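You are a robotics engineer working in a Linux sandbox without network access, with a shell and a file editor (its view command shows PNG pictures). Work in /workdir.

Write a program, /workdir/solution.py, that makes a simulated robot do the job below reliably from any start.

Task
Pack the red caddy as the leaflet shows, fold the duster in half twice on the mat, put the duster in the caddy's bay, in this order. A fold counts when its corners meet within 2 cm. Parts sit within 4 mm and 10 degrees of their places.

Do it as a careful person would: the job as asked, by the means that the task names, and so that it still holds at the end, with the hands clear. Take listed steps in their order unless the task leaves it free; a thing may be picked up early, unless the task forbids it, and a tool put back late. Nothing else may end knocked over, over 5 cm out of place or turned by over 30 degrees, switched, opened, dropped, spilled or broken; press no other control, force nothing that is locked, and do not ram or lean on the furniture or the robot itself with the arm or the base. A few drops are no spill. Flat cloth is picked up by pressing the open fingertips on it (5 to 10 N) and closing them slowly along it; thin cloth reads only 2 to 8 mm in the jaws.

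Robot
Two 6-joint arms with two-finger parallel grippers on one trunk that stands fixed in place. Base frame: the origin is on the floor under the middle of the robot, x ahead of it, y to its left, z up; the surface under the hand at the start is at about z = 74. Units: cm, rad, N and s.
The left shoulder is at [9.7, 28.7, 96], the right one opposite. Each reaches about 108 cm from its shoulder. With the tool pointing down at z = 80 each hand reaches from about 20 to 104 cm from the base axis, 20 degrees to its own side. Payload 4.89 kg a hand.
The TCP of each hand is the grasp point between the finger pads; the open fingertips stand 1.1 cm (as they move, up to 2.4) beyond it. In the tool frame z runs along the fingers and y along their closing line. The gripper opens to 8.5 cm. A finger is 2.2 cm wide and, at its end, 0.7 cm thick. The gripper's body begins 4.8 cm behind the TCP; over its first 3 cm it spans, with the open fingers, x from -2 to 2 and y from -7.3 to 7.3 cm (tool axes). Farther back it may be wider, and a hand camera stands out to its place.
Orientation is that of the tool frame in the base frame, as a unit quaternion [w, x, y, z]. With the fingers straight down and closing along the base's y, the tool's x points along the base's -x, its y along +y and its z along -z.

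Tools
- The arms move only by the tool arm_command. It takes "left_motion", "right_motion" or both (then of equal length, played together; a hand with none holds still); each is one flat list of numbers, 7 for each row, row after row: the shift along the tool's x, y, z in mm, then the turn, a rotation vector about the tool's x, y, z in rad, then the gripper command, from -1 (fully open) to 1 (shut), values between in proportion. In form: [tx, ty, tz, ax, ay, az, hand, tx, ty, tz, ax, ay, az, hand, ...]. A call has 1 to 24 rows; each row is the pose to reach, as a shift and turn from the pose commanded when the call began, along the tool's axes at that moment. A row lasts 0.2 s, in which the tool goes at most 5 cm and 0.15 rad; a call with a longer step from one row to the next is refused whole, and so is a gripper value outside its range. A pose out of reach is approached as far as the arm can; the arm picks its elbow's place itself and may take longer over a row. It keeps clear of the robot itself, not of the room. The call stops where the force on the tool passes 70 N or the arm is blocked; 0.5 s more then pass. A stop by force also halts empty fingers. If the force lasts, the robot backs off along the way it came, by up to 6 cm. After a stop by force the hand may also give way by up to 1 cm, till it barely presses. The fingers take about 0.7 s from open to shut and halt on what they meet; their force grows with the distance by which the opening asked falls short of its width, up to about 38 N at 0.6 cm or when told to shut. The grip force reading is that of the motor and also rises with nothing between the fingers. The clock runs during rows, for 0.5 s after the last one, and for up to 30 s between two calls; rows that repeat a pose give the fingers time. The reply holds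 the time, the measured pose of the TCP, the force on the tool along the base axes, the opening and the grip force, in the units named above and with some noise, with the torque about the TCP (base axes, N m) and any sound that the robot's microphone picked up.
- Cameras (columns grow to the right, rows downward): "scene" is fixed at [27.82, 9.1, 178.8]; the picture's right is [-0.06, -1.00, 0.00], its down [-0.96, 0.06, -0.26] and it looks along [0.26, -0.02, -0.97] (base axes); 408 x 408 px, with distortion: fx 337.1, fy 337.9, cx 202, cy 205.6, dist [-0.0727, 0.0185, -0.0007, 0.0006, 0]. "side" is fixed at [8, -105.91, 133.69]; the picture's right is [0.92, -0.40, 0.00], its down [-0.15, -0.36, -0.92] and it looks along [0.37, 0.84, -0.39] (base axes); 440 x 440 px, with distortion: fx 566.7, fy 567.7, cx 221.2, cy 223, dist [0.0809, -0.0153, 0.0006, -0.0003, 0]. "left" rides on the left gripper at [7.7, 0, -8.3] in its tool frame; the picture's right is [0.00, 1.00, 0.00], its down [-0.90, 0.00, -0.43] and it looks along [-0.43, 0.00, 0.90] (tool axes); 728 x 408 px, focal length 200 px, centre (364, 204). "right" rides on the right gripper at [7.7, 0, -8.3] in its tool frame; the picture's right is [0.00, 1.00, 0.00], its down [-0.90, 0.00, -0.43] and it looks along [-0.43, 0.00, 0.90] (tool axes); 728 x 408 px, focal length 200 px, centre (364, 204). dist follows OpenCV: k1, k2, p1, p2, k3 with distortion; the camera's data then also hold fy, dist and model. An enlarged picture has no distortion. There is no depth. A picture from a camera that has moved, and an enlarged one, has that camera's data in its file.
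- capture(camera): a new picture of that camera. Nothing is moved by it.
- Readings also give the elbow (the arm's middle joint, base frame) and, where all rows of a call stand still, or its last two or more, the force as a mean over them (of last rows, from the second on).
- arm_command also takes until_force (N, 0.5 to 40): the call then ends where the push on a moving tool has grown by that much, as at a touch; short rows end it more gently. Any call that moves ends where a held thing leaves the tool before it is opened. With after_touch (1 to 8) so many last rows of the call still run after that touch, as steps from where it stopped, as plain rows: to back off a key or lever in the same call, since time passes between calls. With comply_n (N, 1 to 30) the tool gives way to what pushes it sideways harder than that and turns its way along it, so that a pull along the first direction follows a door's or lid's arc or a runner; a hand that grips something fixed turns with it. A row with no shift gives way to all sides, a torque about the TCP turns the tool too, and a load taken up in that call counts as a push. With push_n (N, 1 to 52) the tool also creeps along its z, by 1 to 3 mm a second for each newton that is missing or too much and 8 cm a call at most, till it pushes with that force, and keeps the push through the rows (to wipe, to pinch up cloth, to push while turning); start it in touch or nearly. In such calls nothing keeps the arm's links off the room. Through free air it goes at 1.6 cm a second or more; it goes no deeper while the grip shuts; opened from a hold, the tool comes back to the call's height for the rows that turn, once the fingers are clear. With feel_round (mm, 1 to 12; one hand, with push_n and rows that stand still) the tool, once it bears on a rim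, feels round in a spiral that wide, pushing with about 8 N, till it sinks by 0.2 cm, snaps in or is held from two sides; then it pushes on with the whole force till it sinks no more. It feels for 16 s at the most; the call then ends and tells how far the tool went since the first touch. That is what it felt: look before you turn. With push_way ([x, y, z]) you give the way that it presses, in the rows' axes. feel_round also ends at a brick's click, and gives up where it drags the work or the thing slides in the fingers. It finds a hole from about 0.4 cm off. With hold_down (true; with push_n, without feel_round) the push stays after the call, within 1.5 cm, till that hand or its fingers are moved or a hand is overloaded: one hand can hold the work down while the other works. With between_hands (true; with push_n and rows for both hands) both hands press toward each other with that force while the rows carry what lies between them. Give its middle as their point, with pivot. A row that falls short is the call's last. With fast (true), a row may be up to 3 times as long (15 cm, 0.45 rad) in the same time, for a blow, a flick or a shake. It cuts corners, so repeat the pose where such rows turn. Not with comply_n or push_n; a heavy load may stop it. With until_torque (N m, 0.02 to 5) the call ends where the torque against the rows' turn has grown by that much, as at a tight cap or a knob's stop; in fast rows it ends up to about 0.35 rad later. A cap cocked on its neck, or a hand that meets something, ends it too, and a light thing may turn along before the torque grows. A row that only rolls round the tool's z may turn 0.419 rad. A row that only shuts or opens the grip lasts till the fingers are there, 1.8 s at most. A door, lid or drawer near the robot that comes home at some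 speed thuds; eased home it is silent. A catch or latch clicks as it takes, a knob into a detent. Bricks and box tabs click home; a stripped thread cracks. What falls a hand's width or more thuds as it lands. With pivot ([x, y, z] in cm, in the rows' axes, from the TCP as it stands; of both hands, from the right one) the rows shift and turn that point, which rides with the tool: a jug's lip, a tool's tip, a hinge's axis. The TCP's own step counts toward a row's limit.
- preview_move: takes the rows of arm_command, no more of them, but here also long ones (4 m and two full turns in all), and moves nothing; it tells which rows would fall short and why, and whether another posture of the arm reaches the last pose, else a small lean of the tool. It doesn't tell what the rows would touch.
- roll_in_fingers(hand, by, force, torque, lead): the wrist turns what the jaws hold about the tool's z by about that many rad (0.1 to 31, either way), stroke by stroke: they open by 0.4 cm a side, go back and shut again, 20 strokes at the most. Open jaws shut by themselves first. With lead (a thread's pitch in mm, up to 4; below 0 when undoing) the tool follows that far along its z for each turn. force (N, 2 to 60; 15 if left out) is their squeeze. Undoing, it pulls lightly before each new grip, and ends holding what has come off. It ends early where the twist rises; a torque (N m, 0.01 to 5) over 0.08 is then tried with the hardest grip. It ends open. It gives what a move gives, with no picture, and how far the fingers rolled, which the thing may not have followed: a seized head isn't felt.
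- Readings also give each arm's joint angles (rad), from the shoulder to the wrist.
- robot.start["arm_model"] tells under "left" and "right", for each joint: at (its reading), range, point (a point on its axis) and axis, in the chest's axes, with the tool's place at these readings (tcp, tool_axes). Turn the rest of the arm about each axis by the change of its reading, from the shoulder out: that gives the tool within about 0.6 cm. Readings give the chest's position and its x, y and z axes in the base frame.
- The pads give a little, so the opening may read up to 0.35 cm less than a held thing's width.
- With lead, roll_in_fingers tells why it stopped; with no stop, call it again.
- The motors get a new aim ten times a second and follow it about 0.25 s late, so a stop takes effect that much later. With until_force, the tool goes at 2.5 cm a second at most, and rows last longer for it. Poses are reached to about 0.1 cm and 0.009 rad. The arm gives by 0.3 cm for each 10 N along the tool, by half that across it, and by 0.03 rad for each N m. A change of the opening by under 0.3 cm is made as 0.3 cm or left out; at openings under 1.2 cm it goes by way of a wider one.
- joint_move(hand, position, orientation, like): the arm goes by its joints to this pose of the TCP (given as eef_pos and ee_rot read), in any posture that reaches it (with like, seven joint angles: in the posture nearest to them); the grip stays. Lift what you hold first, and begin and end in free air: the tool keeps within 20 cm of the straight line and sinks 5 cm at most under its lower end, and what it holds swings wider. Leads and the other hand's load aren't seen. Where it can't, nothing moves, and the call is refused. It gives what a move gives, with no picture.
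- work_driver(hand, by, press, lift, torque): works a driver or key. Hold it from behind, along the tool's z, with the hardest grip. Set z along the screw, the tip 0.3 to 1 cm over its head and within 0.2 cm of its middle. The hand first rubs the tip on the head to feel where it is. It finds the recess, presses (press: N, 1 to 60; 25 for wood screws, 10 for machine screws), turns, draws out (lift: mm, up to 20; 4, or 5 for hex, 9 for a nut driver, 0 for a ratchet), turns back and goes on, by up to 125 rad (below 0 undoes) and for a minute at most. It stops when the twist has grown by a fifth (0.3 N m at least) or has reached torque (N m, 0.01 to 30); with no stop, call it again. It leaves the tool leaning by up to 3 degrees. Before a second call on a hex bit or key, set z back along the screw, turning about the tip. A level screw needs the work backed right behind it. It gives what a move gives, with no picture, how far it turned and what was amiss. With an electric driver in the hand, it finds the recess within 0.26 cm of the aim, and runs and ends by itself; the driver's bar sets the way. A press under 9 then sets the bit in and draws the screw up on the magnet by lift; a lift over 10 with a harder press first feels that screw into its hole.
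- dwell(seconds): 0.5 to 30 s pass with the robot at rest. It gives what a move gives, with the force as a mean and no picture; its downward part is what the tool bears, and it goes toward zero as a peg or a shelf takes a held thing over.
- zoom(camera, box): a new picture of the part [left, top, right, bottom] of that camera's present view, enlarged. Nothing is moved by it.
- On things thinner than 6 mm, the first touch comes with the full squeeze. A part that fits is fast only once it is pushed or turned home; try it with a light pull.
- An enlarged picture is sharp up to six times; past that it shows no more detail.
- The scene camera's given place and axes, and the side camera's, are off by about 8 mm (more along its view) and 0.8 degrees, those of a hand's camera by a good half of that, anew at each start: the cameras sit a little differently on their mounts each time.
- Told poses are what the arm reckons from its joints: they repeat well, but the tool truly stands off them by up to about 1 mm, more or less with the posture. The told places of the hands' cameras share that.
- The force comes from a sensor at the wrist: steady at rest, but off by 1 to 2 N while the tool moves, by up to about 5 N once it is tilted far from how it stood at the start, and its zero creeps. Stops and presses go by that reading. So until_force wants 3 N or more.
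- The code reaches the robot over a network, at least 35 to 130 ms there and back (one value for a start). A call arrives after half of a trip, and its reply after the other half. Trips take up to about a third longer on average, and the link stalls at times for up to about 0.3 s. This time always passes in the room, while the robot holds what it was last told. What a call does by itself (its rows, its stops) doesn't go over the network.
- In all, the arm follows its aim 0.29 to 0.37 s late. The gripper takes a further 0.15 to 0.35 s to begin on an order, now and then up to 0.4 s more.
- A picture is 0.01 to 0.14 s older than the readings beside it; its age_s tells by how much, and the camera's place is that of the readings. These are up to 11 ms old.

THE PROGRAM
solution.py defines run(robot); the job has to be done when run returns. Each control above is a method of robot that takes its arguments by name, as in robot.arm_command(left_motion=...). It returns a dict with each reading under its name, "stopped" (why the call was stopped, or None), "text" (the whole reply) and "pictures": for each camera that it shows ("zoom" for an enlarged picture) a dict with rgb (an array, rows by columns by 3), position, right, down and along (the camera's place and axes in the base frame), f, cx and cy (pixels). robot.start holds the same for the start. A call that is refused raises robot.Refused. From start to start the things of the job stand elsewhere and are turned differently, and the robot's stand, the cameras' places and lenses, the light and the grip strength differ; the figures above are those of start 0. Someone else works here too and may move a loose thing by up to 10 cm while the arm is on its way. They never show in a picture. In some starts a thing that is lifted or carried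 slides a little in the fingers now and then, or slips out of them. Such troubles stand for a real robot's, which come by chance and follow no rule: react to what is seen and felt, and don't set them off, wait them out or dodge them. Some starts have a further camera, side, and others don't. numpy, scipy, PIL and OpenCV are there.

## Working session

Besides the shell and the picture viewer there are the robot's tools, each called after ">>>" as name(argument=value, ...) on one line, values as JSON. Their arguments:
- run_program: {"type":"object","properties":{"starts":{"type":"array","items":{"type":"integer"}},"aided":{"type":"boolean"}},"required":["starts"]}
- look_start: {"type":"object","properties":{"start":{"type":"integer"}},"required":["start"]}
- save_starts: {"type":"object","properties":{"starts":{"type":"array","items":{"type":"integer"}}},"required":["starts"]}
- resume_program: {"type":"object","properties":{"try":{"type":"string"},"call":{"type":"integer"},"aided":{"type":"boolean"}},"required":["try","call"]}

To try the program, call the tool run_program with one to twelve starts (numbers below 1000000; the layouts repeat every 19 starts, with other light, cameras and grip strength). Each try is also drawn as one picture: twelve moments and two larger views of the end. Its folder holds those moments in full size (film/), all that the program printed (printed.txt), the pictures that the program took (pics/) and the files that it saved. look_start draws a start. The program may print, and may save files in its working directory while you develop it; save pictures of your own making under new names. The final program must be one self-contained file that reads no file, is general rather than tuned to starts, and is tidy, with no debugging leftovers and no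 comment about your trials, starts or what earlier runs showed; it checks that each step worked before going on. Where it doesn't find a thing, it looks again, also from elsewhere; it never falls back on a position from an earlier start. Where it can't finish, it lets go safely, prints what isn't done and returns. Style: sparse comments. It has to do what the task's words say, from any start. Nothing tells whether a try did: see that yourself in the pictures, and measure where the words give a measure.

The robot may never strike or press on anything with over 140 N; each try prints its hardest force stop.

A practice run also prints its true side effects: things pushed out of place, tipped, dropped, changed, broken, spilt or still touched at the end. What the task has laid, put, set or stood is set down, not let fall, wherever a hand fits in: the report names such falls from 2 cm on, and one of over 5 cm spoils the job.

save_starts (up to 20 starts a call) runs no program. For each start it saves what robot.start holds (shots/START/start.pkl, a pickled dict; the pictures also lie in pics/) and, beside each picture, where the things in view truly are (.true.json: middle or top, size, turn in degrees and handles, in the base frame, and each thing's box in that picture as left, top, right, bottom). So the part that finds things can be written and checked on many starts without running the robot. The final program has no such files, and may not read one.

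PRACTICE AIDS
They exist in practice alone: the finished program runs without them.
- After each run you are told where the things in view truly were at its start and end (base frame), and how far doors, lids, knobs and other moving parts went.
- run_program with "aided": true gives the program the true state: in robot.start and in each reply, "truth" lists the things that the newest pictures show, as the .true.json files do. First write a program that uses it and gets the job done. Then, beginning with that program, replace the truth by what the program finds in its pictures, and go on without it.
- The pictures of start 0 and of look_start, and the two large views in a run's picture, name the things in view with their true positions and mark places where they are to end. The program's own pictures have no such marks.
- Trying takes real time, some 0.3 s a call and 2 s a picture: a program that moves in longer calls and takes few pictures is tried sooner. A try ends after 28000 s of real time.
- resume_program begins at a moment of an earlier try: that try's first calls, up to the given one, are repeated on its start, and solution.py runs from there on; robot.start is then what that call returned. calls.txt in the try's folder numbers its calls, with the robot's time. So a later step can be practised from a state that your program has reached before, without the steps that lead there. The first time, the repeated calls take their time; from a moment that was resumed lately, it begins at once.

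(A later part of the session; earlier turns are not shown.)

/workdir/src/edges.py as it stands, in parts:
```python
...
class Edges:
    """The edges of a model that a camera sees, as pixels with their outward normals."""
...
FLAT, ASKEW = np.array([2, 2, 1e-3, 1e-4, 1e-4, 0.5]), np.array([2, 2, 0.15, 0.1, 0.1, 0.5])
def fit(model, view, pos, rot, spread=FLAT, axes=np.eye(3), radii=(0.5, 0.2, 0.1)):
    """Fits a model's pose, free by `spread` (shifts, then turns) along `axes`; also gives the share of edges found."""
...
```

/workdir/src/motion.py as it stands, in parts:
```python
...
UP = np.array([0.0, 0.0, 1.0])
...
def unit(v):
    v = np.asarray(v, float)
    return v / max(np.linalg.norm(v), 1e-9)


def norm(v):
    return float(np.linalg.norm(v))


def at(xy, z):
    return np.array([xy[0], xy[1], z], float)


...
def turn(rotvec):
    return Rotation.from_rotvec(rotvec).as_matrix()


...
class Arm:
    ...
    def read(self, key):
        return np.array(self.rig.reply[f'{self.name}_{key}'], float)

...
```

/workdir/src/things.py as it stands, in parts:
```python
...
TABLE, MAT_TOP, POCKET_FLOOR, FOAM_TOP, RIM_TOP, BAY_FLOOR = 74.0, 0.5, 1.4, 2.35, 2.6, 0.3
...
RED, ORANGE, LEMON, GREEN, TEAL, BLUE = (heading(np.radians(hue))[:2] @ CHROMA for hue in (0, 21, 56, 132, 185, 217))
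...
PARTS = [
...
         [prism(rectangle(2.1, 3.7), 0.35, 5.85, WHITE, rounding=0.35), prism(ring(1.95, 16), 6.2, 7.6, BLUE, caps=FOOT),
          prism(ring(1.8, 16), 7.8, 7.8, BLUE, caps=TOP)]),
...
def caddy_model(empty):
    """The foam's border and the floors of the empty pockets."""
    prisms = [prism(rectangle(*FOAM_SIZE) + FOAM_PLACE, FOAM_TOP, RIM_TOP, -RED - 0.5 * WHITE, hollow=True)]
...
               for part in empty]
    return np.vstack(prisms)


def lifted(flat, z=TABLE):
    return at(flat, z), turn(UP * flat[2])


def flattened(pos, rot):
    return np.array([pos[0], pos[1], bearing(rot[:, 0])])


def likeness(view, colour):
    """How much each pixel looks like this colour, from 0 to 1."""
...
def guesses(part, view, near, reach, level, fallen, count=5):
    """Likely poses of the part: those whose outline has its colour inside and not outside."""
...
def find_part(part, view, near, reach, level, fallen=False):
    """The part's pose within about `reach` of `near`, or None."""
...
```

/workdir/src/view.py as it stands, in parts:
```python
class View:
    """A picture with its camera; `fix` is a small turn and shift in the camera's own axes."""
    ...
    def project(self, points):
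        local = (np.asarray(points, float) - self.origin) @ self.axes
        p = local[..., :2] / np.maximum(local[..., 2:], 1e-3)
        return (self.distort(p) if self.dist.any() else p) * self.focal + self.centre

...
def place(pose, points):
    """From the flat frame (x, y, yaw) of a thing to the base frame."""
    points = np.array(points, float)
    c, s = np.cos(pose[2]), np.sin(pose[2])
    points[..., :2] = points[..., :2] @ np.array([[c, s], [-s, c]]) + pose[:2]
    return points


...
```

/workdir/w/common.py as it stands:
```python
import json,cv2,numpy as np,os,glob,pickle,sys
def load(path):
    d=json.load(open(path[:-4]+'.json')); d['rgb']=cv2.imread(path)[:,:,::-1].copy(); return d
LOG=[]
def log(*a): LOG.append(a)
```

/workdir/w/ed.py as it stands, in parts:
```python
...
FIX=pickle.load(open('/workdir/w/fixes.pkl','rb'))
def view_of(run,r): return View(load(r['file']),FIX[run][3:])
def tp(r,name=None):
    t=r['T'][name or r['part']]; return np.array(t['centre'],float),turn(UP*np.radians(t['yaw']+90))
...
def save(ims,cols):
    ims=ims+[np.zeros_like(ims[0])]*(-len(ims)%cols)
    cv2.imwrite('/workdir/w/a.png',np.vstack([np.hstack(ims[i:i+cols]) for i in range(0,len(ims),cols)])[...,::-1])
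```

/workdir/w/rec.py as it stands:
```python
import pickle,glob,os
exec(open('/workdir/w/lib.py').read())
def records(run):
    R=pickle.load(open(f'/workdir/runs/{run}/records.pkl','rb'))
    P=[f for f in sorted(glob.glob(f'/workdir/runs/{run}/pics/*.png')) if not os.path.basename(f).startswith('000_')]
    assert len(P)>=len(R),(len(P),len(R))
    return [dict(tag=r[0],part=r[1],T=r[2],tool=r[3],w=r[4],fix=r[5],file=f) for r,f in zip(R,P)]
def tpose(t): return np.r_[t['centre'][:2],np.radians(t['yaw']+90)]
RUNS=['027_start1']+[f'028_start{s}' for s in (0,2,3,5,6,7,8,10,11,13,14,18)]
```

```bash
cd /workdir; cat src/things.py src/edges.py
```

```text
# Heights over the table, and places in the caddy's frame: x toward its far end, y to its left.
TABLE, MAT_TOP, POCKET_FLOOR, FOAM_TOP, RIM_TOP, BAY_FLOOR = 74.0, 0.5, 1.4, 2.35, 2.6, 0.3
MAT_SIZE, CADDY_SIZE, BAY_SIZE, BAY_PLACE = (33.0, 36.0), (36.0, 20.0), (18.0, 19.2), (-8.6, 0.0)
FOAM_SIZE, FOAM_PLACE = (16.8, 19.2), (9.2, 0.0)

CHROMA = np.array([[2, -1, -1], [0, 3 ** 0.5, -3 ** 0.5]], np.float32) / 6 ** 0.5
RED, ORANGE, LEMON, GREEN, TEAL, BLUE = (heading(np.radians(hue))[:2] @ CHROMA for hue in (0, 21, 56, 132, 185, 217))
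WHITE = np.ones(3) / 3 ** 0.5
FOOT, TOP = (True, False), (False, True)


class Part:
    def __init__(self, name, colour, size, height, pocket, grip_height, prisms=None):
        self.name, self.colour, self.size, self.height = name, colour, size, height
        self.pocket, self.grip_height = np.array(pocket), grip_height
        self.model = np.vstack(prisms or [prism(section(size), 0, height, colour)])
        self.model[:, 2] -= height / 2
        self.round, self.extent = len(size) == 1, np.array([size[0], size[-1], height])
        self.period = np.pi / 2 if size[0] == size[-1] else np.pi
        self.pos = self.rot = None

    def half_height(self, rot):
        return np.abs(rot[2]) @ self.extent / 2 if not self.round else (
            abs(rot[2, 2]) * self.height + norm(rot[2, :2]) * self.size[0]) / 2

    def attitudes(self, fallen):
        """Ways to rest on a flat top: the part's axes, the height of its middle, and the turn after which it looks alike."""
        if not fallen:
            return [(np.eye(3), self.height / 2, 0 if self.round else self.period)]
        return [(turn(np.eye(3)[1 - k] * np.pi / 2), self.size[k] / 2, 2 * np.pi) for k in range(len(set(self.size)))]


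PARTS = [
    Part('bulb carton', TEAL, (3.6, 3.6), 5.6, (14.6, -6.2), 3.0),
    Part('brake fluid bottle', WHITE, (2.8, 4.4), 7.8, (14.6, 0.0), 3.4,
         [prism(rectangle(2.1, 3.7), 0.35, 5.85, WHITE, rounding=0.35), prism(ring(1.95, 16), 6.2, 7.6, BLUE, caps=FOOT),
          prism(ring(1.8, 16), 7.8, 7.8, BLUE, caps=TOP)]),
    Part('chain lube can', ORANGE, (3.5,), 9.8, (14.6, 6.2), 4.6,
         [prism(ring(3.5), 0.12, 7.0, ORANGE, caps=FOOT), prism(ring(3.0), 7.7, 9.4, -WHITE, caps=FOOT),
          prism(ring(2.6, 24), 9.8, 9.8, -WHITE, caps=TOP)]),
    Part('tape roll', RED, (4.2,), 1.9, (8.6, -6.2), 0.75),
    Part('fuse carton', GREEN, (4.0, 2.6), 2.2, (8.6, -0.2), 0.85),
    Part('patch tin', BLUE, (5.0,), 2.4, (8.6, 6.1), 1.15,
         [prism(ring(5.0), 1.5, 2.25, BLUE, caps=FOOT), prism(ring(4.83), 2.4, 2.4, BLUE, caps=TOP)]),
    Part('box spanner', WHITE, (2.3, 7.6), 2.0, (3.0, -4.8), 0.65,
         [prism(rectangle(1.16, 2.0) + [0, y], 2.0, 2.0, WHITE, caps=TOP, spacing=0.2) for y in (-2.8, 2.8)]),
    Part('spark plug carton', LEMON, (2.2, 8.0), 2.2, (3.0, 4.7), 1.0),
]


def caddy_model(empty):
    """The foam's border and the floors of the empty pockets."""
    prisms = [prism(rectangle(*FOAM_SIZE) + FOAM_PLACE, FOAM_TOP, RIM_TOP, -RED - 0.5 * WHITE, hollow=True)]
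    prisms += [prism(section(np.add(part.size, 0.25)) + part.pocket, POCKET_FLOOR, FOAM_TOP, WHITE, hollow=True)
               for part in empty]
    return np.vstack(prisms)


def lifted(flat, z=TABLE):
    return at(flat, z), turn(UP * flat[2])


def flattened(pos, rot):
    return np.array([pos[0], pos[1], bearing(rot[:, 0])])


def likeness(view, colour):
    """How much each pixel looks like this colour, from 0 to 1."""
    chroma = view.tones @ CHROMA.T
    strength = np.linalg.norm(chroma, axis=2) + 1e-6
    if colour is WHITE:
        light = view.tones.mean(2)
        return np.clip((light - np.median(light) - 0.04) / 0.3, 0, 1) * np.clip((0.2 - strength) / 0.08, 0, 1)
    hue = np.float32(CHROMA @ colour)
    least = 0.2 if colour[0] < -0.5 else 0.1
    return np.clip((strength - least) / 0.1, 0, 1) * np.clip((chroma @ hue / strength - 0.93) / 0.05, 0, 1)


def guesses(part, view, near, reach, level, fallen, count=5):
    """Likely poses of the part: those whose outline has its colour inside and not outside."""
    image = likeness(view, part.colour)
    model = part.model[part.model[:, 12:15] @ part.colour > 0.99]
    steps = np.array(list(product(np.arange(-2.8, 3, 0.4), repeat=2)), np.float32)
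    rings = int(np.ceil((reach - 3) / 6))
    found = []
    for tile in near[:2] + 6 * np.array(list(product(range(-rings, rings + 1), repeat=2))):
        floor = level(tile)
        spread = view.project([at(tile + step, floor + part.height / 2) for step in steps[::4] * 1.3])
        if (sample(image, spread) * in_picture(view, spread)).max() < 0.3 and rings:
            continue
        for attitude, height, period in part.attitudes(fallen):
            best = []
            for yaw in np.arange(0, period + 0.01, 0.6 / max(*part.size, part.height * fallen)):
                pos, rot = at(tile, floor + height), turn(UP * yaw) @ attitude
                edges = Edges(model, view, pos, rot)
                rim = np.flatnonzero(edges.tone.any(1) | (part.colour is WHITE))
                if len(rim) < 12:
                    continue
                rim = rim[np.linspace(0, len(rim) - 1, 32).astype(int)]
                points, pixels = pos + edges.point[rim] @ rot.T, edges.pixels[rim]
                slopes = np.stack([view.project(points + axis) - view.project(points - axis) for axis in np.eye(3)[:2]]) / 2
                moved = np.float32(pixels) + (steps @ np.float32(slopes).reshape(2, -1)).reshape(len(steps), -1, 2)
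                out = np.float32(0.35 * edges.normal * edges.scale[:, None])[rim]
                score = (sample(image, moved - out) - sample(image, moved + out)).mean(1)
                best.append((score.max(), pos + at(steps[score.argmax()], 0), rot))
            found += sorted(best, key=lambda guess: -guess[0])[:1]
    return [guess for guess in sorted(found, key=lambda guess: -guess[0])[:count] if guess[0] > 0.15]


def find_part(part, view, near, reach, level, fallen=False):
    """The part's pose within about `reach` of `near`, or None."""
    results = []
    for score, pos, rot in guesses(part, view, near, reach, level, fallen):
        sight = unit(pos - view.origin)
        pos = pos + sight / sight[2] * (level(pos) + part.half_height(rot) - pos[2])
        uneven = len({level(pos + corner) for corner in block((0, 0), (1.5, 1.5), 0, 0)}) > 1 or level(pos) > TABLE + 1
        pos, rot, share = fit(part.model, view, pos, rot, ASKEW if uneven else FLAT, radii=(0.7, 0.3, 0.12))
        results.append((share + score, pos, rot))
        log(f'      guess {part.name} {score:.2f} {share:.2f} {pos.round(1)}')  #DBG
    best = max(results, key=lambda result: result[0], default=[0])
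    return best[1:] if best[0] > (0.85 if part.colour is WHITE and part.height > 3 else 1.1) else None


def top_view(view, image, middle, reach, z):
    """The image redrawn on a level plane, two cells to the cm, with x down its rows."""
    steps = np.arange(-reach, reach, 0.5)
    points = np.stack(np.broadcast_arrays(middle[0] + steps[:, None], middle[1] + steps, z), -1)
    pixels = view.project(points)
    ahead = (points - view.origin) @ view.axes[:, 2] > 0
    return sample(image, pixels) * (in_picture(view, pixels) & ahead), points[..., :2]


def spot_caddy(view):
    """A rough place for the caddy, from its square red bay and the black foam beside it."""
    red, points = top_view(view, likeness(view, RED), (70, -10), 70, TABLE + RIM_TOP)
    red = cv2.morphologyEx(np.uint8(red > 0.5), cv2.MORPH_OPEN, np.ones((7, 7), np.uint8))
    count, labels, stats, _ = cv2.connectedComponentsWithStats(red)
    light, found = view.tones.mean(2), []
    for label in range(1, count):
        if stats[label, cv2.CC_STAT_AREA] < 4 * 300:
            continue
        centre, size, angle = cv2.minAreaRect(np.float32(points[labels == label]))
        if not 17 < min(size) <= max(size) < 23:
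            continue
        for yaw in np.radians(angle) + np.arange(4) * np.pi / 2:
            pixels = view.project(place([*centre, yaw], [[x, y, TABLE + FOAM_TOP] for x in range(12, 25) for y in range(-8, 9)]))
            dark, bright = np.percentile(sample(light, pixels), [30, 90]) - np.median(light)
            if in_picture(view, pixels).mean() > 0.7 and dark < -0.1 and bright > dark + 0.5:
                found.append((bright - dark, [*place([*centre, yaw], [-BAY_PLACE[0], 0]), wrap(yaw)]))
    return np.array(max(found)[1]) if found else None


FIX_SPREAD = np.array([0.01, 0.01, 0.01, 0.5, 0.5, 1.0])


def calibrate_on_pockets(pictures, caddy):
    """The caddy's place and the hand camera's fix, from pictures of the empty pockets."""
    model, state = caddy_model(PARTS), np.r_[caddy, np.zeros(6)]
    for radius in (1.2, 0.6, 0.25, 0.1):
        edges = [Edges(model, View(p, state[3:]), *lifted(state)).match(radius) for p in pictures]

        def misfit(x):
            return np.concatenate([e.weight * e.misfit(View(p, x[3:]), *lifted(x)) for p, e in zip(pictures, edges)]
                                  + [0.03 * x[3:] / FIX_SPREAD])
        state = least_squares(misfit, state, loss='cauchy', f_scale=radius / 3).x
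    return state[:3], state[3:], min(e.support(*lifted(state)) / max(len(e.point), 100) for e in edges)


def rectangle(a, b):
    return np.array([[a, -b], [a, b], [-a, b], [-a, -b]]) / 2


def ring(diameter, count=40):
    return np.array([heading(a)[:2] for a in np.arange(count) * 2 * np.pi / count]) * diameter / 2 * (1 + 3.3 / count ** 2)


def section(size):
    return ring(*size) if len(size) == 1 else rectangle(*size)


def prism(corners, low, high, colour, rounding=0.0, hollow=False, caps=(True, True), spacing=0.35):
    """Points on a prism's edges, each with: direction, its two faces' normals, the colour within, rounding, kind."""
    ahead = np.roll(corners, -1, 0)
    normals = [np.cross(unit(at(b - a, 0)), UP) for a, b in zip(corners, ahead)]
    rows = []
    for k, (a, b) in enumerate(zip(corners, ahead)):
        lines = [(at(a, z), at(b, z), face, not rounding) for z, face, cap in zip((low, high), (-UP, UP), caps) if cap]
        if not hollow and high > low:
            lines.append((at(a, low), at(a, high), normals[k - 1], len(corners) < 7 and not rounding))
        for p, q, face, sharp in lines:
            count = int(norm(q - p) / spacing) + 1
            rows += [[*(p + (q - p) * t), *unit(q - p), *normals[k], *face, *unit(colour), rounding, 2 if hollow else sharp]
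                     for t in (np.arange(count) + 0.5) / count]
    return np.array(rows)


class Edges:
    """The edges of a model that a camera sees, as pixels with their outward normals."""

    def __init__(self, model, view, pos, rot):
        point, along, face_a, face_b, tone, rounding, kind = np.split(model, [3, 6, 9, 12, 15, 16], 1)
        sight = rot.T @ (view.origin - pos) - point
        front_a, front_b = (sight * face_a).sum(1) > 0, (sight * face_b).sum(1) > 0
        crease = front_a & front_b & (kind[:, 0] == 1)
        out = np.cross(along, sight)
        out *= np.sign((out * np.where(kind == 2, face_a, face_a + face_b)).sum(1, keepdims=True))
        out /= np.linalg.norm(out, axis=1, keepdims=True) + 1e-9
        point = point + rounding * out
        pixels = view.project(pos + point @ rot.T)
        seen = np.where(kind[:, 0] == 2, front_a == front_b, (front_a != front_b) | crease) & in_picture(view, pixels)
        self.point, self.pixels, self.tone = point[seen], pixels[seen], np.where(crease[:, None], 0, tone)[seen]
        tangent = view.project(pos + (point + 0.02 * along)[seen] @ rot.T) - self.pixels
        outward = view.project(pos + (point + 0.02 * out)[seen] @ rot.T) - self.pixels
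        normal = tangent[:, ::-1] * [1, -1] / (np.linalg.norm(tangent, axis=1, keepdims=True) + 1e-9)
        self.scale = (outward * normal).sum(1) / 0.02
        self.normal, self.scale = normal * np.sign(self.scale)[:, None], np.abs(self.scale) + 1e-6
        self.view = view

    def response(self, offsets):
        """Strength of the expected colour step at these distances, in pixels, along the normals."""
        pixels = self.pixels[:, None] + offsets[..., None] * self.normal[:, None]
        slope = sample(self.view.tones, pixels - self.normal[:, None]) - sample(self.view.tones, pixels + self.normal[:, None])
        return np.where(self.tone.any(1)[:, None], (slope * self.tone[:, None]).sum(2), 0.6 * np.linalg.norm(slope, axis=2))

    def match(self, radius):
        """Finds each edge in the picture within this many cm."""
        reach = np.maximum(radius * self.scale, 2.5)
        count = int(np.clip(reach.max(), 6, 40))
        steps = np.linspace(-1, 1, 2 * count + 1)
        response = self.response(reach[:, None] * steps)
        peak = (response[:, 1:-1] >= response[:, :-2]) & (response[:, 1:-1] > response[:, 2:])
        best = (peak * response[:, 1:-1] * (1 - 0.6 * steps[1:-1] ** 2)).argmax(1)
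        rows = np.arange(len(best))
        before, top, after = (response[rows, best + k] for k in range(3))
        self.weight = peak[rows, best] * np.clip(top / 0.03 - 0.4, 0, 1)
        shift = np.clip((before - after) / (2 * np.minimum(before - 2 * top + after, -1e-6)), -1, 1)
        self.target = self.pixels + self.normal * (reach * (steps[best + 1] + shift / count))[:, None]
        return self

    def misfit(self, view, pos, rot):
        return ((view.project(pos + self.point @ rot.T) - self.target) * self.normal).sum(1) / self.scale

    def support(self, pos, rot):
        """How many of the edge points were found where the model puts them."""
        return float((self.weight * (np.abs(self.misfit(self.view, pos, rot)) < np.maximum(0.07, 0.9 / self.scale))).sum())


FLAT, ASKEW = np.array([2, 2, 1e-3, 1e-4, 1e-4, 0.5]), np.array([2, 2, 0.15, 0.1, 0.1, 0.5])


def fit(model, view, pos, rot, spread=FLAT, axes=np.eye(3), radii=(0.5, 0.2, 0.1)):
    """Fits a model's pose, free by `spread` (shifts, then turns) along `axes`; also gives the share of edges found."""
    def pose(x):
        return pos + axes @ (x * spread)[:3], turn(axes @ (x * spread)[3:]) @ rot

    x = np.zeros(6)
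    for radius in radii:
        edges = Edges(model, view, *pose(x))
        if len(edges.point) < 12:
            return pos, rot, 0.0
        edges.match(radius)
        x = least_squares(lambda x: np.r_[edges.weight * edges.misfit(view, *pose(x)), 0.1 * x], x,
                          loss='cauchy', f_scale=radius / 3, max_nfev=12).x
    return *pose(x), edges.support(*pose(x)) / len(edges.point)
```

```bash
cd /workdir; cat src/view.py src/mat.py; ls runs/029_start13/pics | head -100 | tr '\n' ' '; cat w/lib.py
```

```text
class View:
    """A picture with its camera; `fix` is a small turn and shift in the camera's own axes."""

    def __init__(self, picture, fix=np.zeros(6)):
        self.picture, self.rgb = picture, picture['rgb']
        axes = np.array([picture['right'], picture['down'], picture['along']], float).T
        self.axes = axes @ turn(fix[:3])
        self.origin = np.array(picture['position'], float) + axes @ fix[3:]
        self.focal = np.array([picture['f'], picture.get('fy', picture['f'])])
        self.centre = np.array([picture['cx'], picture['cy']]) - 0.5
        self.dist = np.array(picture.get('dist', np.zeros(5)), float)
        self.size = np.array(self.rgb.shape[1::-1])

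    @cached_property
    def tones(self):
        return cv2.GaussianBlur(np.log(self.rgb.astype(np.float32) + 40), (0, 0), 1.0)

    def distort(self, p):
        k1, k2, p1, p2, k3 = self.dist
        x, y = p[..., 0], p[..., 1]
        r2 = np.minimum(x * x + y * y, 2.0)
        gain = 1 + r2 * (k1 + r2 * (k2 + r2 * k3))
        return np.stack([x * gain + 2 * p1 * x * y + p2 * (r2 + 2 * x * x),
                         y * gain + p1 * (r2 + 2 * y * y) + 2 * p2 * x * y], -1)

    def project(self, points):
        local = (np.asarray(points, float) - self.origin) @ self.axes
        p = local[..., :2] / np.maximum(local[..., 2:], 1e-3)
        return (self.distort(p) if self.dist.any() else p) * self.focal + self.centre

    def rays(self, pixels):
        seen = p = (np.asarray(pixels, float) - self.centre) / self.focal
        for _ in range(5 if self.dist.any() else 0):
            p = p + seen - self.distort(p)
        return np.concatenate([p, np.ones_like(p[..., :1])], -1) @ self.axes.T

    def on_level(self, pixels, z):
        rays = self.rays(pixels)
        return self.origin + rays * ((z - self.origin[2]) / np.minimum(rays[..., 2:], -1e-3))


def crossings(field, where):
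    """Sub-pixel places, within the mask `where`, at which the field passes through zero."""
    out = []
    for dx, dy in ((1, 0), (0, 1)):
        h, w = field.shape[0] - dy, field.shape[1] - dx
        a, b = field[:h, :w], field[dy:, dx:]
        ys, xs = np.nonzero((a * b < 0) & where[:h, :w])
        t = a[ys, xs] / (a[ys, xs] - b[ys, xs])
        out.append(np.c_[xs + t * dx, ys + t * dy])
    return np.vstack(out)


def sample(image, pixels):
    pixels = np.asarray(pixels, np.float32)
    flat = pixels.reshape(-1, pixels.shape[-2], 2)
    values = cv2.remap(image, flat[..., 0], flat[..., 1], cv2.INTER_LINEAR, borderMode=cv2.BORDER_REPLICATE)
    return values.reshape(pixels.shape[:-1] + image.shape[2:])


def in_picture(view, pixels, margin=2):
    return ((pixels > margin) & (pixels < view.size - 1 - margin)).all(-1)


def outside(points, size):
    """Signed distance from a rectangle (two sizes) or a circle (one size) about the origin."""
    if len(size) == 1:
        return np.linalg.norm(points, axis=-1) - size[0] / 2
    q = np.abs(points) - np.array(size) / 2
    return np.linalg.norm(np.maximum(q, 0), axis=-1) + np.minimum(q.max(-1), 0)


class Camera:
    def __init__(self, rig, name, arm=None):
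        self.rig, self.name, self.arm = rig, name, arm
        self.first = rig.robot.start['pictures'].get(name) or rig.robot.capture(camera=name)['pictures'][name]
        self.fix = np.zeros(6)
        if arm:
            pos, rot = arm.measured()
            self.mount = {key: rot.T @ self.first[key] for key in ('right', 'down', 'along')}
            self.offset = rot.T @ (self.first['position'] - pos)

    def present(self):
        picture = dict(self.first)
        if self.arm:
            pos, rot = self.arm.measured()
            picture.update({key: rot @ axis for key, axis in self.mount.items()}, position=pos + rot @ self.offset)
        return View(picture, self.fix)

    def whole(self):
        return View(self.rig.robot.capture(camera=self.name)['pictures'][self.name], self.fix)

    def close_up(self, points):
        """An enlarged picture that holds these points."""
        view = self.present()
        pixels = np.clip(view.project(points), 0, view.size)
        low, high = pixels.min(0), pixels.max(0)
        share = max(((high - low) / view.size).max(), 1 / 6)
        if share > 0.9:
            return self.whole()
        half = view.size * share / 2
        middle = np.clip((low + high) / 2, half, view.size - half)
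        box = [int(round(v)) for v in (*(middle - half), *(middle + half))]
        return View(self.rig.robot.zoom(camera=self.name, box=box)['pictures']['zoom'], self.fix)


def place(pose, points):
    """From the flat frame (x, y, yaw) of a thing to the base frame."""
    points = np.array(points, float)
    c, s = np.cos(pose[2]), np.sin(pose[2])
    points[..., :2] = points[..., :2] @ np.array([[c, s], [-s, c]]) + pose[:2]
    return points


def local(pose, points):
    c, s = np.cos(pose[2]), np.sin(pose[2])
    return (np.asarray(points, float)[..., :2] - pose[:2]) @ np.array([[c, -s], [s, c]])


def block(centre, half, low, high):
    return np.array([[centre[0] + a * half[0], centre[1] + b * half[1], z]
                     for a in (-1, 1) for b in (-1, 1) for z in (low, high)], float)


def blueness(rgb):
    rgb = rgb.astype(np.float32) + 8
    return (rgb[..., 2] - rgb[..., 0]) / (rgb[..., 2] + rgb[..., 0])


def spot_mat(view, caddy):
    """The mat's place: a rectangle near the caddy that is greyer than the blue top around it."""
    blue, points = top_view(view, blueness(view.rgb) + 2, caddy, 70, TABLE)
    light = top_view(view, view.tones.mean(2), caddy, 70, TABLE)[0]
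    from_caddy = outside(local(caddy, points), CADDY_SIZE)
    beside = (from_caddy > 2) & (from_caddy < 10) & (blue > 2.05)
    if beside.sum() < 50:
        return None
    greyer = np.percentile(blue[beside], 70) - blue
    alike = np.abs(light - np.median(light[beside])) < 0.3
    top, grey = np.float32(alike & (np.abs(greyer) < 0.07)), np.float32(alike & (greyer > 0.07) & (greyer < 0.28))
    steps = np.stack(np.meshgrid(*[np.arange(-28, 28.1, 0.5)] * 2, indexing='ij'), -1)
    found = []
    for yaw in caddy[2] + np.arange(-0.3, 0.31, 0.05):
        away = outside(local([0, 0, yaw], steps), MAT_SIZE)
        outer, inner = (away > 0) & (away < 2), (away < 0) & (away > -3)
        score = (cv2.filter2D(top, -1, np.float32(outer / outer.sum() - inner / inner.sum()))
                 + cv2.filter2D(grey, -1, np.float32(inner / inner.sum()))) * (from_caddy > 14)
        found.append((score.max(), [*points.reshape(-1, 2)[score.argmax()], yaw]))
    score, mat = max(found)
    log('   mat', score)  #DBG
    return fit_mat(view, np.array(mat)) if score > 0.8 else None


def mat_edges(view, mat, search):
    """Per side of the mat: its outward normal, the height of the edge seen, and pixels on that edge."""
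    blue = cv2.GaussianBlur(blueness(view.rgb), (0, 0), 0.8)
    pitch = 0.45 * norm(view.origin - at(mat, TABLE)) / view.focal[0]
    steps = np.arange(-search - 17 * pitch, search + 17 * pitch, pitch)
    found = []
    for axis, sign in ((0, 1), (0, -1), (1, 1), (1, -1)):
        out = np.eye(2)[axis] * sign
        z = TABLE + (0 if local(mat, view.origin) @ out > MAT_SIZE[axis] / 2 else MAT_TOP)
        lines = np.zeros((40, len(steps), 3)) + [0, 0, z]
        lines[..., axis] = sign * (MAT_SIZE[axis] / 2 + steps)
        lines[..., 1 - axis] = np.linspace(-0.46, 0.46, 40)[:, None] * MAT_SIZE[1 - axis]
        pixels = view.project(place(mat, lines))
        profile = sample(blue, pixels)
        rise = np.where(in_picture(view, pixels[:, 8:]) & in_picture(view, pixels[:, :-8]) & (profile[:, :-8] > -0.08),
                        profile[:, 8:] - profile[:, :-8], 0)[:, 12:-12]
        points = []
        for row, k in enumerate(rise.argmax(1) + 16):
            inner, outer = profile[row, k - 10:k - 5].mean(), profile[row, k + 6:k + 11].mean()
            if 0.06 < outer - inner < 0.3 and inner > -0.08 and rise[row].max() > 0.04:
                share = np.clip((outer - profile[row, k - 5:k + 6]) / (outer - inner), 0, 1).sum()
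                points.append([np.interp(k - 5.5 + share, np.arange(len(steps)), pixels[row, :, i]) for i in (0, 1)])
        if len(points) > 5:
            found.append((out, z, np.array(points)))
    return found


def mat_misfit(view, mat, edges):
    return np.concatenate([local(mat, view.on_level(pixels, z)) @ out - np.abs(out) @ MAT_SIZE / 2
                           for out, z, pixels in edges])


def fit_mat(view, mat):
    for search in (3.0, 1.0, 0.4):
        edges = mat_edges(view, mat, search)
        if len(edges) < 3:
            return None
        mat = least_squares(lambda x: mat_misfit(view, x, edges), mat, loss='cauchy', f_scale=search / 6).x
    return mat


def calibrate_on_mat(pictures, mat):
    fix = np.zeros(6)
    for search in (3.5, 1.2, 0.4):
        edges = [mat_edges(View(p, fix), mat, search) for p in pictures]
        if sum(map(len, edges)) < 3:
            return None

        def misfit(x):
            return np.concatenate([mat_misfit(View(p, x), mat, e) for p, e in zip(pictures, edges) if e]
                                  + [0.07 * x / FIX_SPREAD])
        fix = least_squares(misfit, fix, loss='cauchy', f_scale=search / 4).x
    return fix
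000_left.json 000_left.png 000_right.json 000_right.png 000_scene.json 000_scene.png 000_side.json 000_side.png 002_right.json 002_right.png 005_right.json 005_right.png 007_zoom.json 007_zoom.png 010_zoom.json 010_zoom.png 013_zoom.json 013_zoom.png 015_zoom.json 015_zoom.png 018_right.json 018_right.png 020_zoom.json 020_zoom.png 023_zoom.json 023_zoom.png 026_zoom.json 026_zoom.png 030_zoom.json 030_zoom.png 034_zoom.json 034_zoom.png 035_zoom.json 035_zoom.png 040_zoom.json 040_zoom.png 041_zoom.json 041_zoom.png 047_zoom.json 047_zoom.png 050_zoom.json 050_zoom.png 052_zoom.json 052_zoom.png 054_zoom.json 054_zoom.png 057_zoom.json 057_zoom.png 059_zoom.json 059_zoom.png 061_zoom.json 061_zoom.png 064_zoom.json 064_zoom.png 067_zoom.json 067_zoom.png 071_zoom.json 071_zoom.png 075_zoom.json 075_zoom.png 076_zoom.json 076_zoom.png 081_zoom.json 081_zoom.png 082_zoom.json 082_zoom.png 087_zoom.json 087_zoom.png 088_zoom.json 088_zoom.png 092_zoom.json 092_zoom.png 093_zoom.json 093_zoom.png 098_zoom.json 098_zoom.png 099_zoom.json 099_zoom.png 104_zoom.json 104_zoom.png 105_zoom.json 105_zoom.png 111_zoom.json 111_zoom.png 113_zoom.json 113_zoom.png 117_zoom.json 117_zoom.png 120_zoom.json 120_zoom.png 122_zoom.json 122_zoom.png 123_zoom.json 123_zoom.png 129_zoom.json 129_zoom.png 132_zoom.json 132_zoom.png 135_zoom.json 135_zoom.png for _f in ('motion','view','edges','things','mat'): exec(open(f'/workdir/src/{_f}.py').read())
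exec(open('/workdir/w/common.py').read())
```

```bash
cd /workdir; ls runs/029_start13/pics | grep png | tail -n +52 | tr '\n' ' '; grep -n "" runs/029_start13/calls.txt | sed -n 150,185p | cut -c1-110; cat w/common.py w/ed.py w/tile.py
```

```text
142_zoom.png 143_zoom.png 149_zoom.png 151_zoom.png 154_zoom.png 158_zoom.png 160_zoom.png 161_zoom.png 167_zoom.png 169_zoom.png 173_zoom.png 176_zoom.png 178_zoom.png 179_zoom.png 185_zoom.png 187_zoom.png 190_zoom.png 194_zoom.png 197_zoom.png 198_zoom.png 204_zoom.png 206_zoom.png 209_zoom.png 213_zoom.png 215_zoom.png 216_zoom.png 221_zoom.png 224_zoom.png 150:150 207.2 s arm_command
151:151 207.2 s zoom
152:152 207.4 s zoom
153:153 208.8 s arm_command
154:154 211.5 s arm_command
155:155 212.8 s arm_command
156:156 214.4 s arm_command
157:157 214.5 s zoom
158:158 218.6 s arm_command
159:159 218.6 s zoom
160:160 219.8 s arm_command
161:161 222.1 s arm_command
162:162 222.2 s zoom
163:163 223.7 s arm_command
164:164 225.1 s arm_command
165:165 225.2 s zoom
166:166 230.8 s arm_command
167:167 231.7 s arm_command
168:168 231.8 s zoom
169:169 231.9 s zoom
170:170 233.3 s arm_command
171:171 236.1 s arm_command
172:172 237.5 s arm_command
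173:173 239.0 s arm_command
174:174 239.1 s zoom
175:175 242.1 s arm_command
176:176 242.2 s zoom
177:177 243.4 s arm_command
178:178 245.6 s arm_command
179:179 245.7 s zoom
180:180 247.2 s arm_command
181:181 248.6 s arm_command
182:182 248.6 s zoom
183:183 252.0 s arm_command
184:184 252.1 s zoom
185:185 252.2 s zoom
import json,cv2,numpy as np,os,glob,pickle,sys
def load(path):
    d=json.load(open(path[:-4]+'.json')); d['rgb']=cv2.imread(path)[:,:,::-1].copy(); return d
LOG=[]
def log(*a): LOG.append(a)
exec(open('/workdir/w/rec.py').read())
FIX=pickle.load(open('/workdir/w/fixes.pkl','rb'))
def view_of(run,r): return View(load(r['file']),FIX[run][3:])
def tp(r,name=None):
    t=r['T'][name or r['part']]; return np.array(t['centre'],float),turn(UP*np.radians(t['yaw']+90))
def draw(v,model,pos,rot,size=(640,480),pad=25,match=0):
    e=Edges(model,v,pos,rot); lo=np.maximum(e.pixels.min(0)-pad,0); hi=e.pixels.max(0)+pad
    k=min(size/(hi-lo)); M=np.array([[k,0,-k*lo[0]],[0,k,-k*lo[1]]])
    im=cv2.warpAffine(v.rgb,M,size,flags=cv2.INTER_CUBIC)
    for p in e.pixels: cv2.circle(im,tuple(((p-lo)*k).round().astype(int).tolist()),2,(255,0,255),-1)
    return im
def save(ims,cols):
    ims=ims+[np.zeros_like(ims[0])]*(-len(ims)%cols)
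    cv2.imwrite('/workdir/w/a.png',np.vstack([np.hstack(ims[i:i+cols]) for i in range(0,len(ims),cols)])[...,::-1])
import sys,cv2,numpy as np
out=sys.argv[1]; cols=int(sys.argv[2]); scale=float(sys.argv[3]); fs=sys.argv[4:]
ims=[cv2.imread(f) for f in fs]
ims=[cv2.resize(i,None,fx=scale,fy=scale,interpolation=cv2.INTER_CUBIC if scale>1 else cv2.INTER_AREA) for i in ims]
H=max(i.shape[0] for i in ims);W=max(i.shape[1] for i in ims)
rows=(len(ims)+cols-1)//cols
c=np.zeros((rows*H,cols*W,3),np.uint8)
import os
for k,i in enumerate(ims):
    cv2.putText(i,os.path.basename(fs[k])[:-4],(3,14),0,0.45,(255,0,255),1)
    c[k//cols*H:k//cols*H+i.shape[0],k%cols*W:k%cols*W+i.shape[1]]=i
cv2.imwrite(out,c)
```

```bash
cd /workdir; p=runs/029_start13/pics; python w/tile.py w/a.png 3 0.6 $p/12[9]_zoom.png $p/13[25]_zoom.png $p/14[239]_zoom.png $p/15[148]_zoom.png
```

```text
(no output)
```

View /workdir/w/a.png

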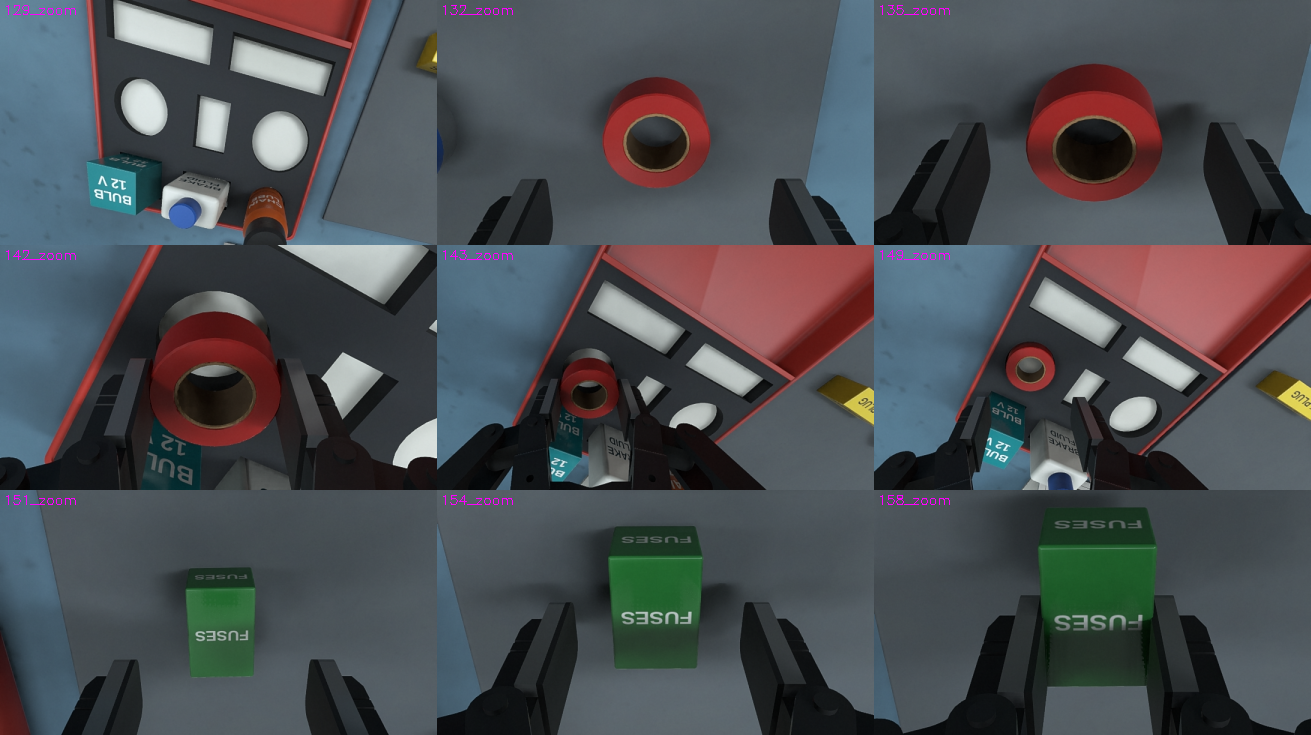

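```bash
cd /workdir; cat w/rec.py; echo ----; cat w/t12.py; echo ---; cat w/t11.py
```

```text
import pickle,glob,os
exec(open('/workdir/w/lib.py').read())
def records(run):
    R=pickle.load(open(f'/workdir/runs/{run}/records.pkl','rb'))
    P=[f for f in sorted(glob.glob(f'/workdir/runs/{run}/pics/*.png')) if not os.path.basename(f).startswith('000_')]
    assert len(P)>=len(R),(len(P),len(R))
    return [dict(tag=r[0],part=r[1],T=r[2],tool=r[3],w=r[4],fix=r[5],file=f) for r,f in zip(R,P)]
def tpose(t): return np.r_[t['centre'][:2],np.radians(t['yaw']+90)]
RUNS=['027_start1']+[f'028_start{s}' for s in (0,2,3,5,6,7,8,10,11,13,14,18)]
----
exec(open('/workdir/w/ed.py').read())
for s in range(19):
    T={t['name']:t for t in json.load(open(glob.glob(f'shots/{s}/pics/*scene*.true.json')[0]))['things']}
    st=pickle.load(open(f'shots/{s}/start.pkl','rb')); out=[]
    bay=T["caddy's bay"]; y=np.radians(bay['yaw']+90); c0=np.r_[place([*bay['top'][:2],y],[8.6,0]),y]; m0=np.r_[T['mat']['top'][:2],np.radians(T['mat']['yaw']+90)]
    for cam in ('scene','right'):
        v=View(st['pictures'][cam]); c=spot_caddy(v); m=spot_mat(v,c0)
        out+=[cam,None if c is None else (c-c0).round(1).tolist(),None if m is None else (m-m0).round(1).tolist(),round(float(LOG[-1][1]),1)]
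    print(s,*out)
for run in RUNS:
    R=records(run); c0=tpose(R[2]['T']['breakdown caddy']); t=R[5]['T']['patch tin']; m0=tpose(t); out=[]
    for r in (R[0],R[5]):
        v=View(load(r['file'])); c=spot_caddy(v); m=spot_mat(v,c0)
        out+=[r['tag'],None if c is None else (c-c0).round(1).tolist(),None if m is None else (m-m0).round(1).tolist(),round(float(LOG[-1][1]),1)]
    print(run,*out)
---
exec(open('/workdir/w/ed.py').read())
stats={p.name:[] for p in PARTS}; seat={p.name:[] for p in PARTS}; bad=[]
for run in RUNS:
    R=records(run); c0=tpose(R[2]['T']['breakdown caddy']); bias=FIX[run][:3]-c0
    for i,r in enumerate(R):
        if r['tag'] not in('foam','left'): continue
        k=[p.name for p in PARTS].index(r['part']); p=PARTS[k]; c=tpose(r['T']['breakdown caddy'])+bias; v=view_of(run,r)
        if r['tag']=='foam':
            if norm(c-FIX[run][:3])>0.01: continue
            m=caddy_model(PARTS[k:]); a,b,q=fit(m,v,*lifted(c+[0.2,-0.2,0.01]),radii=(0.6,0.25,0.1)); f=flattened(a,b)
            stats[p.name].append([*(place(f,p.pocket)-place(c,p.pocket)),f[2]-c[2],q,q*len(Edges(m,v,a,b).point)])
        else:
            m=caddy_model(PARTS[k+1:]); a,b,qc=fit(m,v,*lifted(c),radii=(0.6,0.25,0.1)); f=flattened(a,b)
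            pos=at(place(f,p.pocket),75.4+p.height/2); 
            a2,b2,q=fit(p.model,v,pos,b,np.array([0.01,0.01,1,0.03,0.03,0.003]),radii=(0.5,0.25,0.1))
            a3,b3,q3=fit(p.model,v,pos,b,radii=(0.5,0.25,0.1))
            t=r['T'][p.name]; dz=t['centre'][2]-pos[2]
            row=[a2[2]-pos[2],np.degrees(np.arccos(b2[2,2])),q,norm(a3-pos),q3]
            if abs(dz)<0.12 and t['tilt']<2: seat[p.name].append(row)
            elif q3>0.4 and norm(a3-pos)<0.5: bad.append((p.name[:6],round(dz,2),t['tilt'],np.round(row,2).tolist()))
for n,s in stats.items(): s=np.array(s); print(f'{n:20s}',len(s),np.median(s,0).round(3),np.abs(s[:,:3]).max(0).round(3),s[:,3:].min(0).round(2))
for n,s in seat.items(): s=np.array(s); print(f'{n:20s}',len(s),s.min(0).round(2),s.max(0).round(2))
for b in bad: print(b)
```

```bash
cd /workdir; cat > w/t13.py <<'E'
exec(open('/workdir/w/ed.py').read())
fix=np.array([-0.009,0.001,0.001,-0.118,-0.045,-0.355])
v=View(load('runs/029_start13/pics/151_zoom.png'),fix); p=PARTS[4]
lk=likeness(v,GREEN); ims=[np.uint8(np.dstack([lk]*3)*255)]
g=guesses(p,v,np.array([65.6,-18.4,75.6]),3,lambda x:74.5,False); print([(round(float(a),2),b.round(2)) for a,b,c in g])
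for dx in (-.9,-0.45,0,.45,.9):
    a,b,q=fit(p.model,v,g[0][1]+[dx,0,0],g[0][2],radii=(0.7,0.3,0.12)); print(dx,a.round(2),round(q,2))
im=v.rgb.copy()
for px in Edges(p.model,v,np.array([65.6,-18.4,75.6]),np.eye(3)).pixels: cv2.circle(im,tuple(px.round().astype(int).tolist()),2,(255,0,255),-1)
save(ims+[im],2)
x,y=np.int32(v.project([65.6,-18.4,76.7])); print(v.rgb[y-90:y+90:12,x+30]); 
E
python w/t13.py
```

```text
[(0.69, array([ 66.4, -18.4,  75.6]))]
-0.9 [ 65.62 -18.43  75.6 ] 1.0
-0.45 [ 65.62 -18.43  75.6 ] 1.0
0 [ 66.16 -18.43  75.6 ] 0.47
0.45 [ 66.49 -18.43  75.6 ] 0.49
0.9 [ 67.4  -18.43  75.6 ] 0.39
[[ 24  48  32]
 [ 34  87  44]
 [ 43 105  54]
 [ 49 110  60]
 [ 51 111  62]
 [ 56 114  67]
 [ 52 103  63]
 [ 50  89  57]
 [ 52  83  58]
 [ 51  89  59]
 [ 50  90  58]
 [ 49  88  56]
 [ 48  90  56]
 [ 50  98  60]
 [ 81  90  96]]
```

View /workdir/w/a.png

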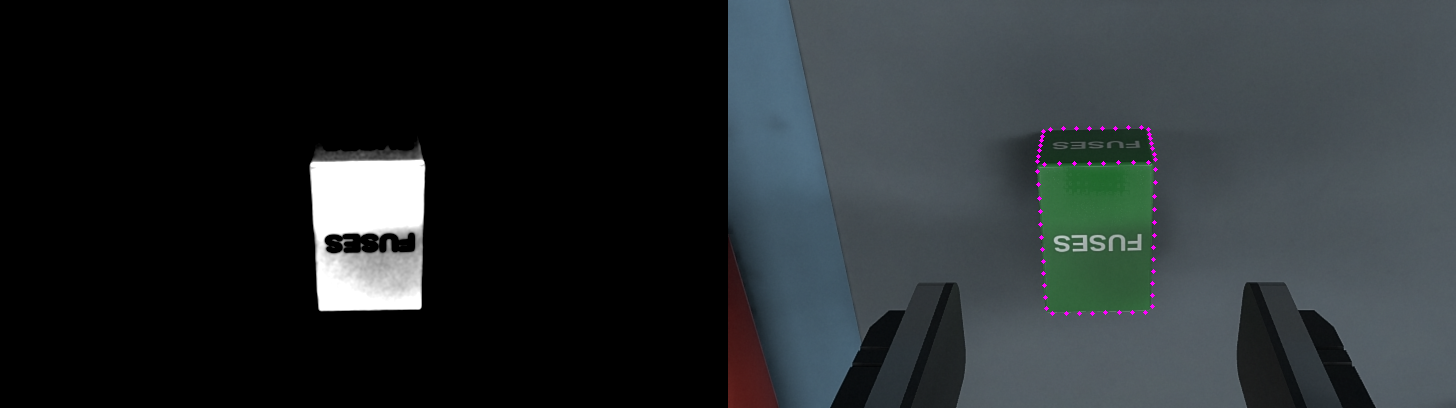

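```bash
cd /workdir; python - <<'E'
import re
p='src/edges.py'; s=open(p).read()
s+='''

def best_fit(model, view, starts, rot, *freedom, **options):
    return max((fit(model, view, pos, rot, *freedom, **options) for pos in starts), key=lambda found: found[2])
'''
open(p,'w').write(s)
p='src/things.py'; s=open(p).read()
s=s.replace("least = 0.2 if colour[0] < -0.5 else 0.1","least = 0.2 if colour[2] > 0 else 0.12")
s=s.replace("""        pos, rot, share = fit(part.model, view, pos, rot, ASKEW if uneven else FLAT, radii=(0.7, 0.3, 0.12))
""","""        starts = pos + np.outer((0, -0.8, 0.8), unit(at(sight, 0)))
        pos, rot, share = best_fit(part.model, view, starts, rot, ASKEW if uneven else FLAT, radii=(0.7, 0.3, 0.12))
""")
open(p,'w').write(s)
E
cat > w/t14.py <<'E'
exec(open('/workdir/w/ed.py').read())
import collections,time
print(collections.Counter(r['tag'] for r in records(RUNS[0])))
stats={p.name:[] for p in PARTS}
t0=time.process_time();n=0
for run in RUNS:
    R=records(run); c0=tpose(R[2]['T']['breakdown caddy']); bias=at(FIX[run][:3]-c0,0)
    for r in R:
        if r['tag']!=sys.argv[1]: continue
        p=[q for q in PARTS if q.name==r['part']][0]
        if p.name not in r['T']: continue
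        t=r['T'][p.name]
        if t['tilt']>2 or abs(t['centre'][2]-74.5-p.height/2)>0.2: continue
        pos,rot=tp(r); v=view_of(run,r); LOG.clear(); n+=1
        f=find_part(p,v,pos+[0.3,0.2,0],3,lambda x:74.5)
        sc=max([[float(x) for x in l[0][len(p.name)+12:].split()[:2]] for l in LOG] or [[0,0]],key=sum)
        if f is None: print('miss',run,p.name,sc); continue
        e=norm(f[0]-pos-bias); stats[p.name].append([e,*sc])
        if e>0.25: print(run,r['file'][-12:],p.name,round(e,2),sc)
for k,s in stats.items(): s=np.array(s); print(f'{k:20s}',len(s),np.median(s,0).round(2),s[:,0].max().round(2),s[:,1:].min(0))
print((time.process_time()-t0)/n)
E
python w/t14.py hover
```

```text
Counter({'hover': 8, 'down': 8, 'lifted': 8, 'carried': 8, 'foam': 8, 'left': 8, 'calib': 3, 'scene': 1, 'scenemat': 1, 'survey': 1, 'end': 1})
bulb carton          17 [0.04 0.9  0.88] 0.08 [0.64 0.79]
brake fluid bottle   16 [0.05 0.58 0.92] 0.11 [0.53 0.63]
chain lube can       13 [0.03 0.98 0.98] 0.07 [0.94 0.97]
tape roll            14 [0.09 1.   1.  ] 0.14 [1.   0.94]
fuse carton          13 [0.05 0.8  1.  ] 0.09 [0.77 0.94]
patch tin            13 [0.05 1.   0.95] 0.1 [1.   0.94]
box spanner          16 [0.05 0.86 0.99] 0.09 [0.82 0.99]
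spark plug carton    18 [0.05 0.98 1.  ] 0.08 [0.86 0.99]
0.061516517733333324
```

```bash
cd /workdir; cat > w/t15.py <<'E'
exec(open('/workdir/w/ed.py').read())
def test(p,v,caddy):
    seat=place(caddy,at(p.pocket,75.4+p.height/2)); rot=turn(UP*caddy[2])
    model=p.model[p.model[:,2]+p.height/2>FOAM_TOP-POCKET_FLOOR]
    pos,r,share=fit(model,v,seat,rot,radii=(0.4,0.2,0.1))
    alts=[]
    for k in (0,1):
        for s in (1,-1):
            ang=min(0.95/p.extent[1-k],0.3); R=rot@turn(np.eye(3)[k]*s*ang)
            a,b,q=fit(model,v,seat+UP*0.47+(R[:,2]-UP)*p.height/2,R,np.array([2,2,1e-3,0.01,0.01,0.5]),radii=(0.5,0.2,0.1)); alts.append(q)
    return norm(pos-seat),share,max(alts)
seat={p.name:[] for p in PARTS}
for run in RUNS:
    R=records(run); c0=tpose(R[2]['T']['breakdown caddy']); bias=FIX[run][:3]-c0
    for i,r in enumerate(R):
        if r['tag']!='left': continue
        k=[p.name for p in PARTS].index(r['part']); p=PARTS[k]; c=tpose(r['T']['breakdown caddy'])+bias; v=view_of(run,r)
        m=caddy_model(PARTS[k+1:]); a,b,qc=fit(m,v,*lifted(c),radii=(0.6,0.25,0.1)); f=flattened(a,b)
        row=test(p,v,f); t=r['T'][p.name]; dz=t['centre'][2]-75.4-p.height/2
        if abs(dz)<0.12 and t['tilt']<2: seat[p.name].append([*row,row[1]-row[2],norm(f-c)])
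        elif row[1]>0.4 and row[0]<0.5: print(p.name[:6],round(dz,2),t['tilt'],np.round(row,2))
for n,s in seat.items(): s=np.array(s); print(f'{n:20s}',len(s),s.min(0).round(2),s.max(0).round(2))
fix=np.array([-0.009,0.001,0.001,-0.118,-0.045,-0.355])
for f in ('167','224'):
  v=View(load(f'runs/029_start13/pics/{f}_zoom.png'),fix); print(np.round(test(PARTS[4],v,np.array([76.62,-38.43,0])),2))
E
python w/t15.py
```

```text
spark  1.2 2 [0.24 0.46 0.43]
spark  1.2 2 [0.32 0.43 0.49]
spark  1.2 2 [0.3  0.45 0.44]
spark  1.2 2 [0.33 0.5  0.47]
tape r 0.95 0 [0.4  0.49 0.4 ]
fuse c 0.6 19 [0.24 0.48 0.58]
box sp 0.5 8 [0.34 0.49 0.61]
box sp 0.0 2 [0.13 1.   1.  ]
spark  0.5 44 [0.3  0.63 0.71]
box sp 0.9 21 [0.49 0.45 0.53]
box sp 0.5 8 [0.2  0.58 0.98]
bulb carton          11 [0.02 0.59 0.48 0.11 0.  ] [0.12 1.   0.62 0.52 0.04]
brake fluid bottle   10 [0.03 0.87 0.39 0.11 0.01] [0.16 0.91 0.76 0.52 0.05]
chain lube can       11 [0.02 0.71 0.43 0.14 0.01] [0.16 0.97 0.72 0.46 0.05]
tape roll            13 [ 0.07  0.93  0.85 -0.04  0.  ] [0.16 1.   1.   0.15 0.07]
fuse carton          10 [ 0.03  0.85  0.79 -0.03  0.01] [0.16 1.   0.92 0.21 0.05]
patch tin            11 [ 0.02  0.65  0.74 -0.09  0.01] [0.19 0.92 0.92 0.13 0.07]
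box spanner          7 [ 0.09  0.87  0.98 -0.12  0.02] [0.17 1.   1.   0.   0.09]
spark plug carton    8 [ 0.06  0.66  0.94 -0.32  0.01] [0.15 0.99 1.   0.03 0.1 ]
[0.18 0.67 1.  ]
[0.12 0.81 1.  ]
```

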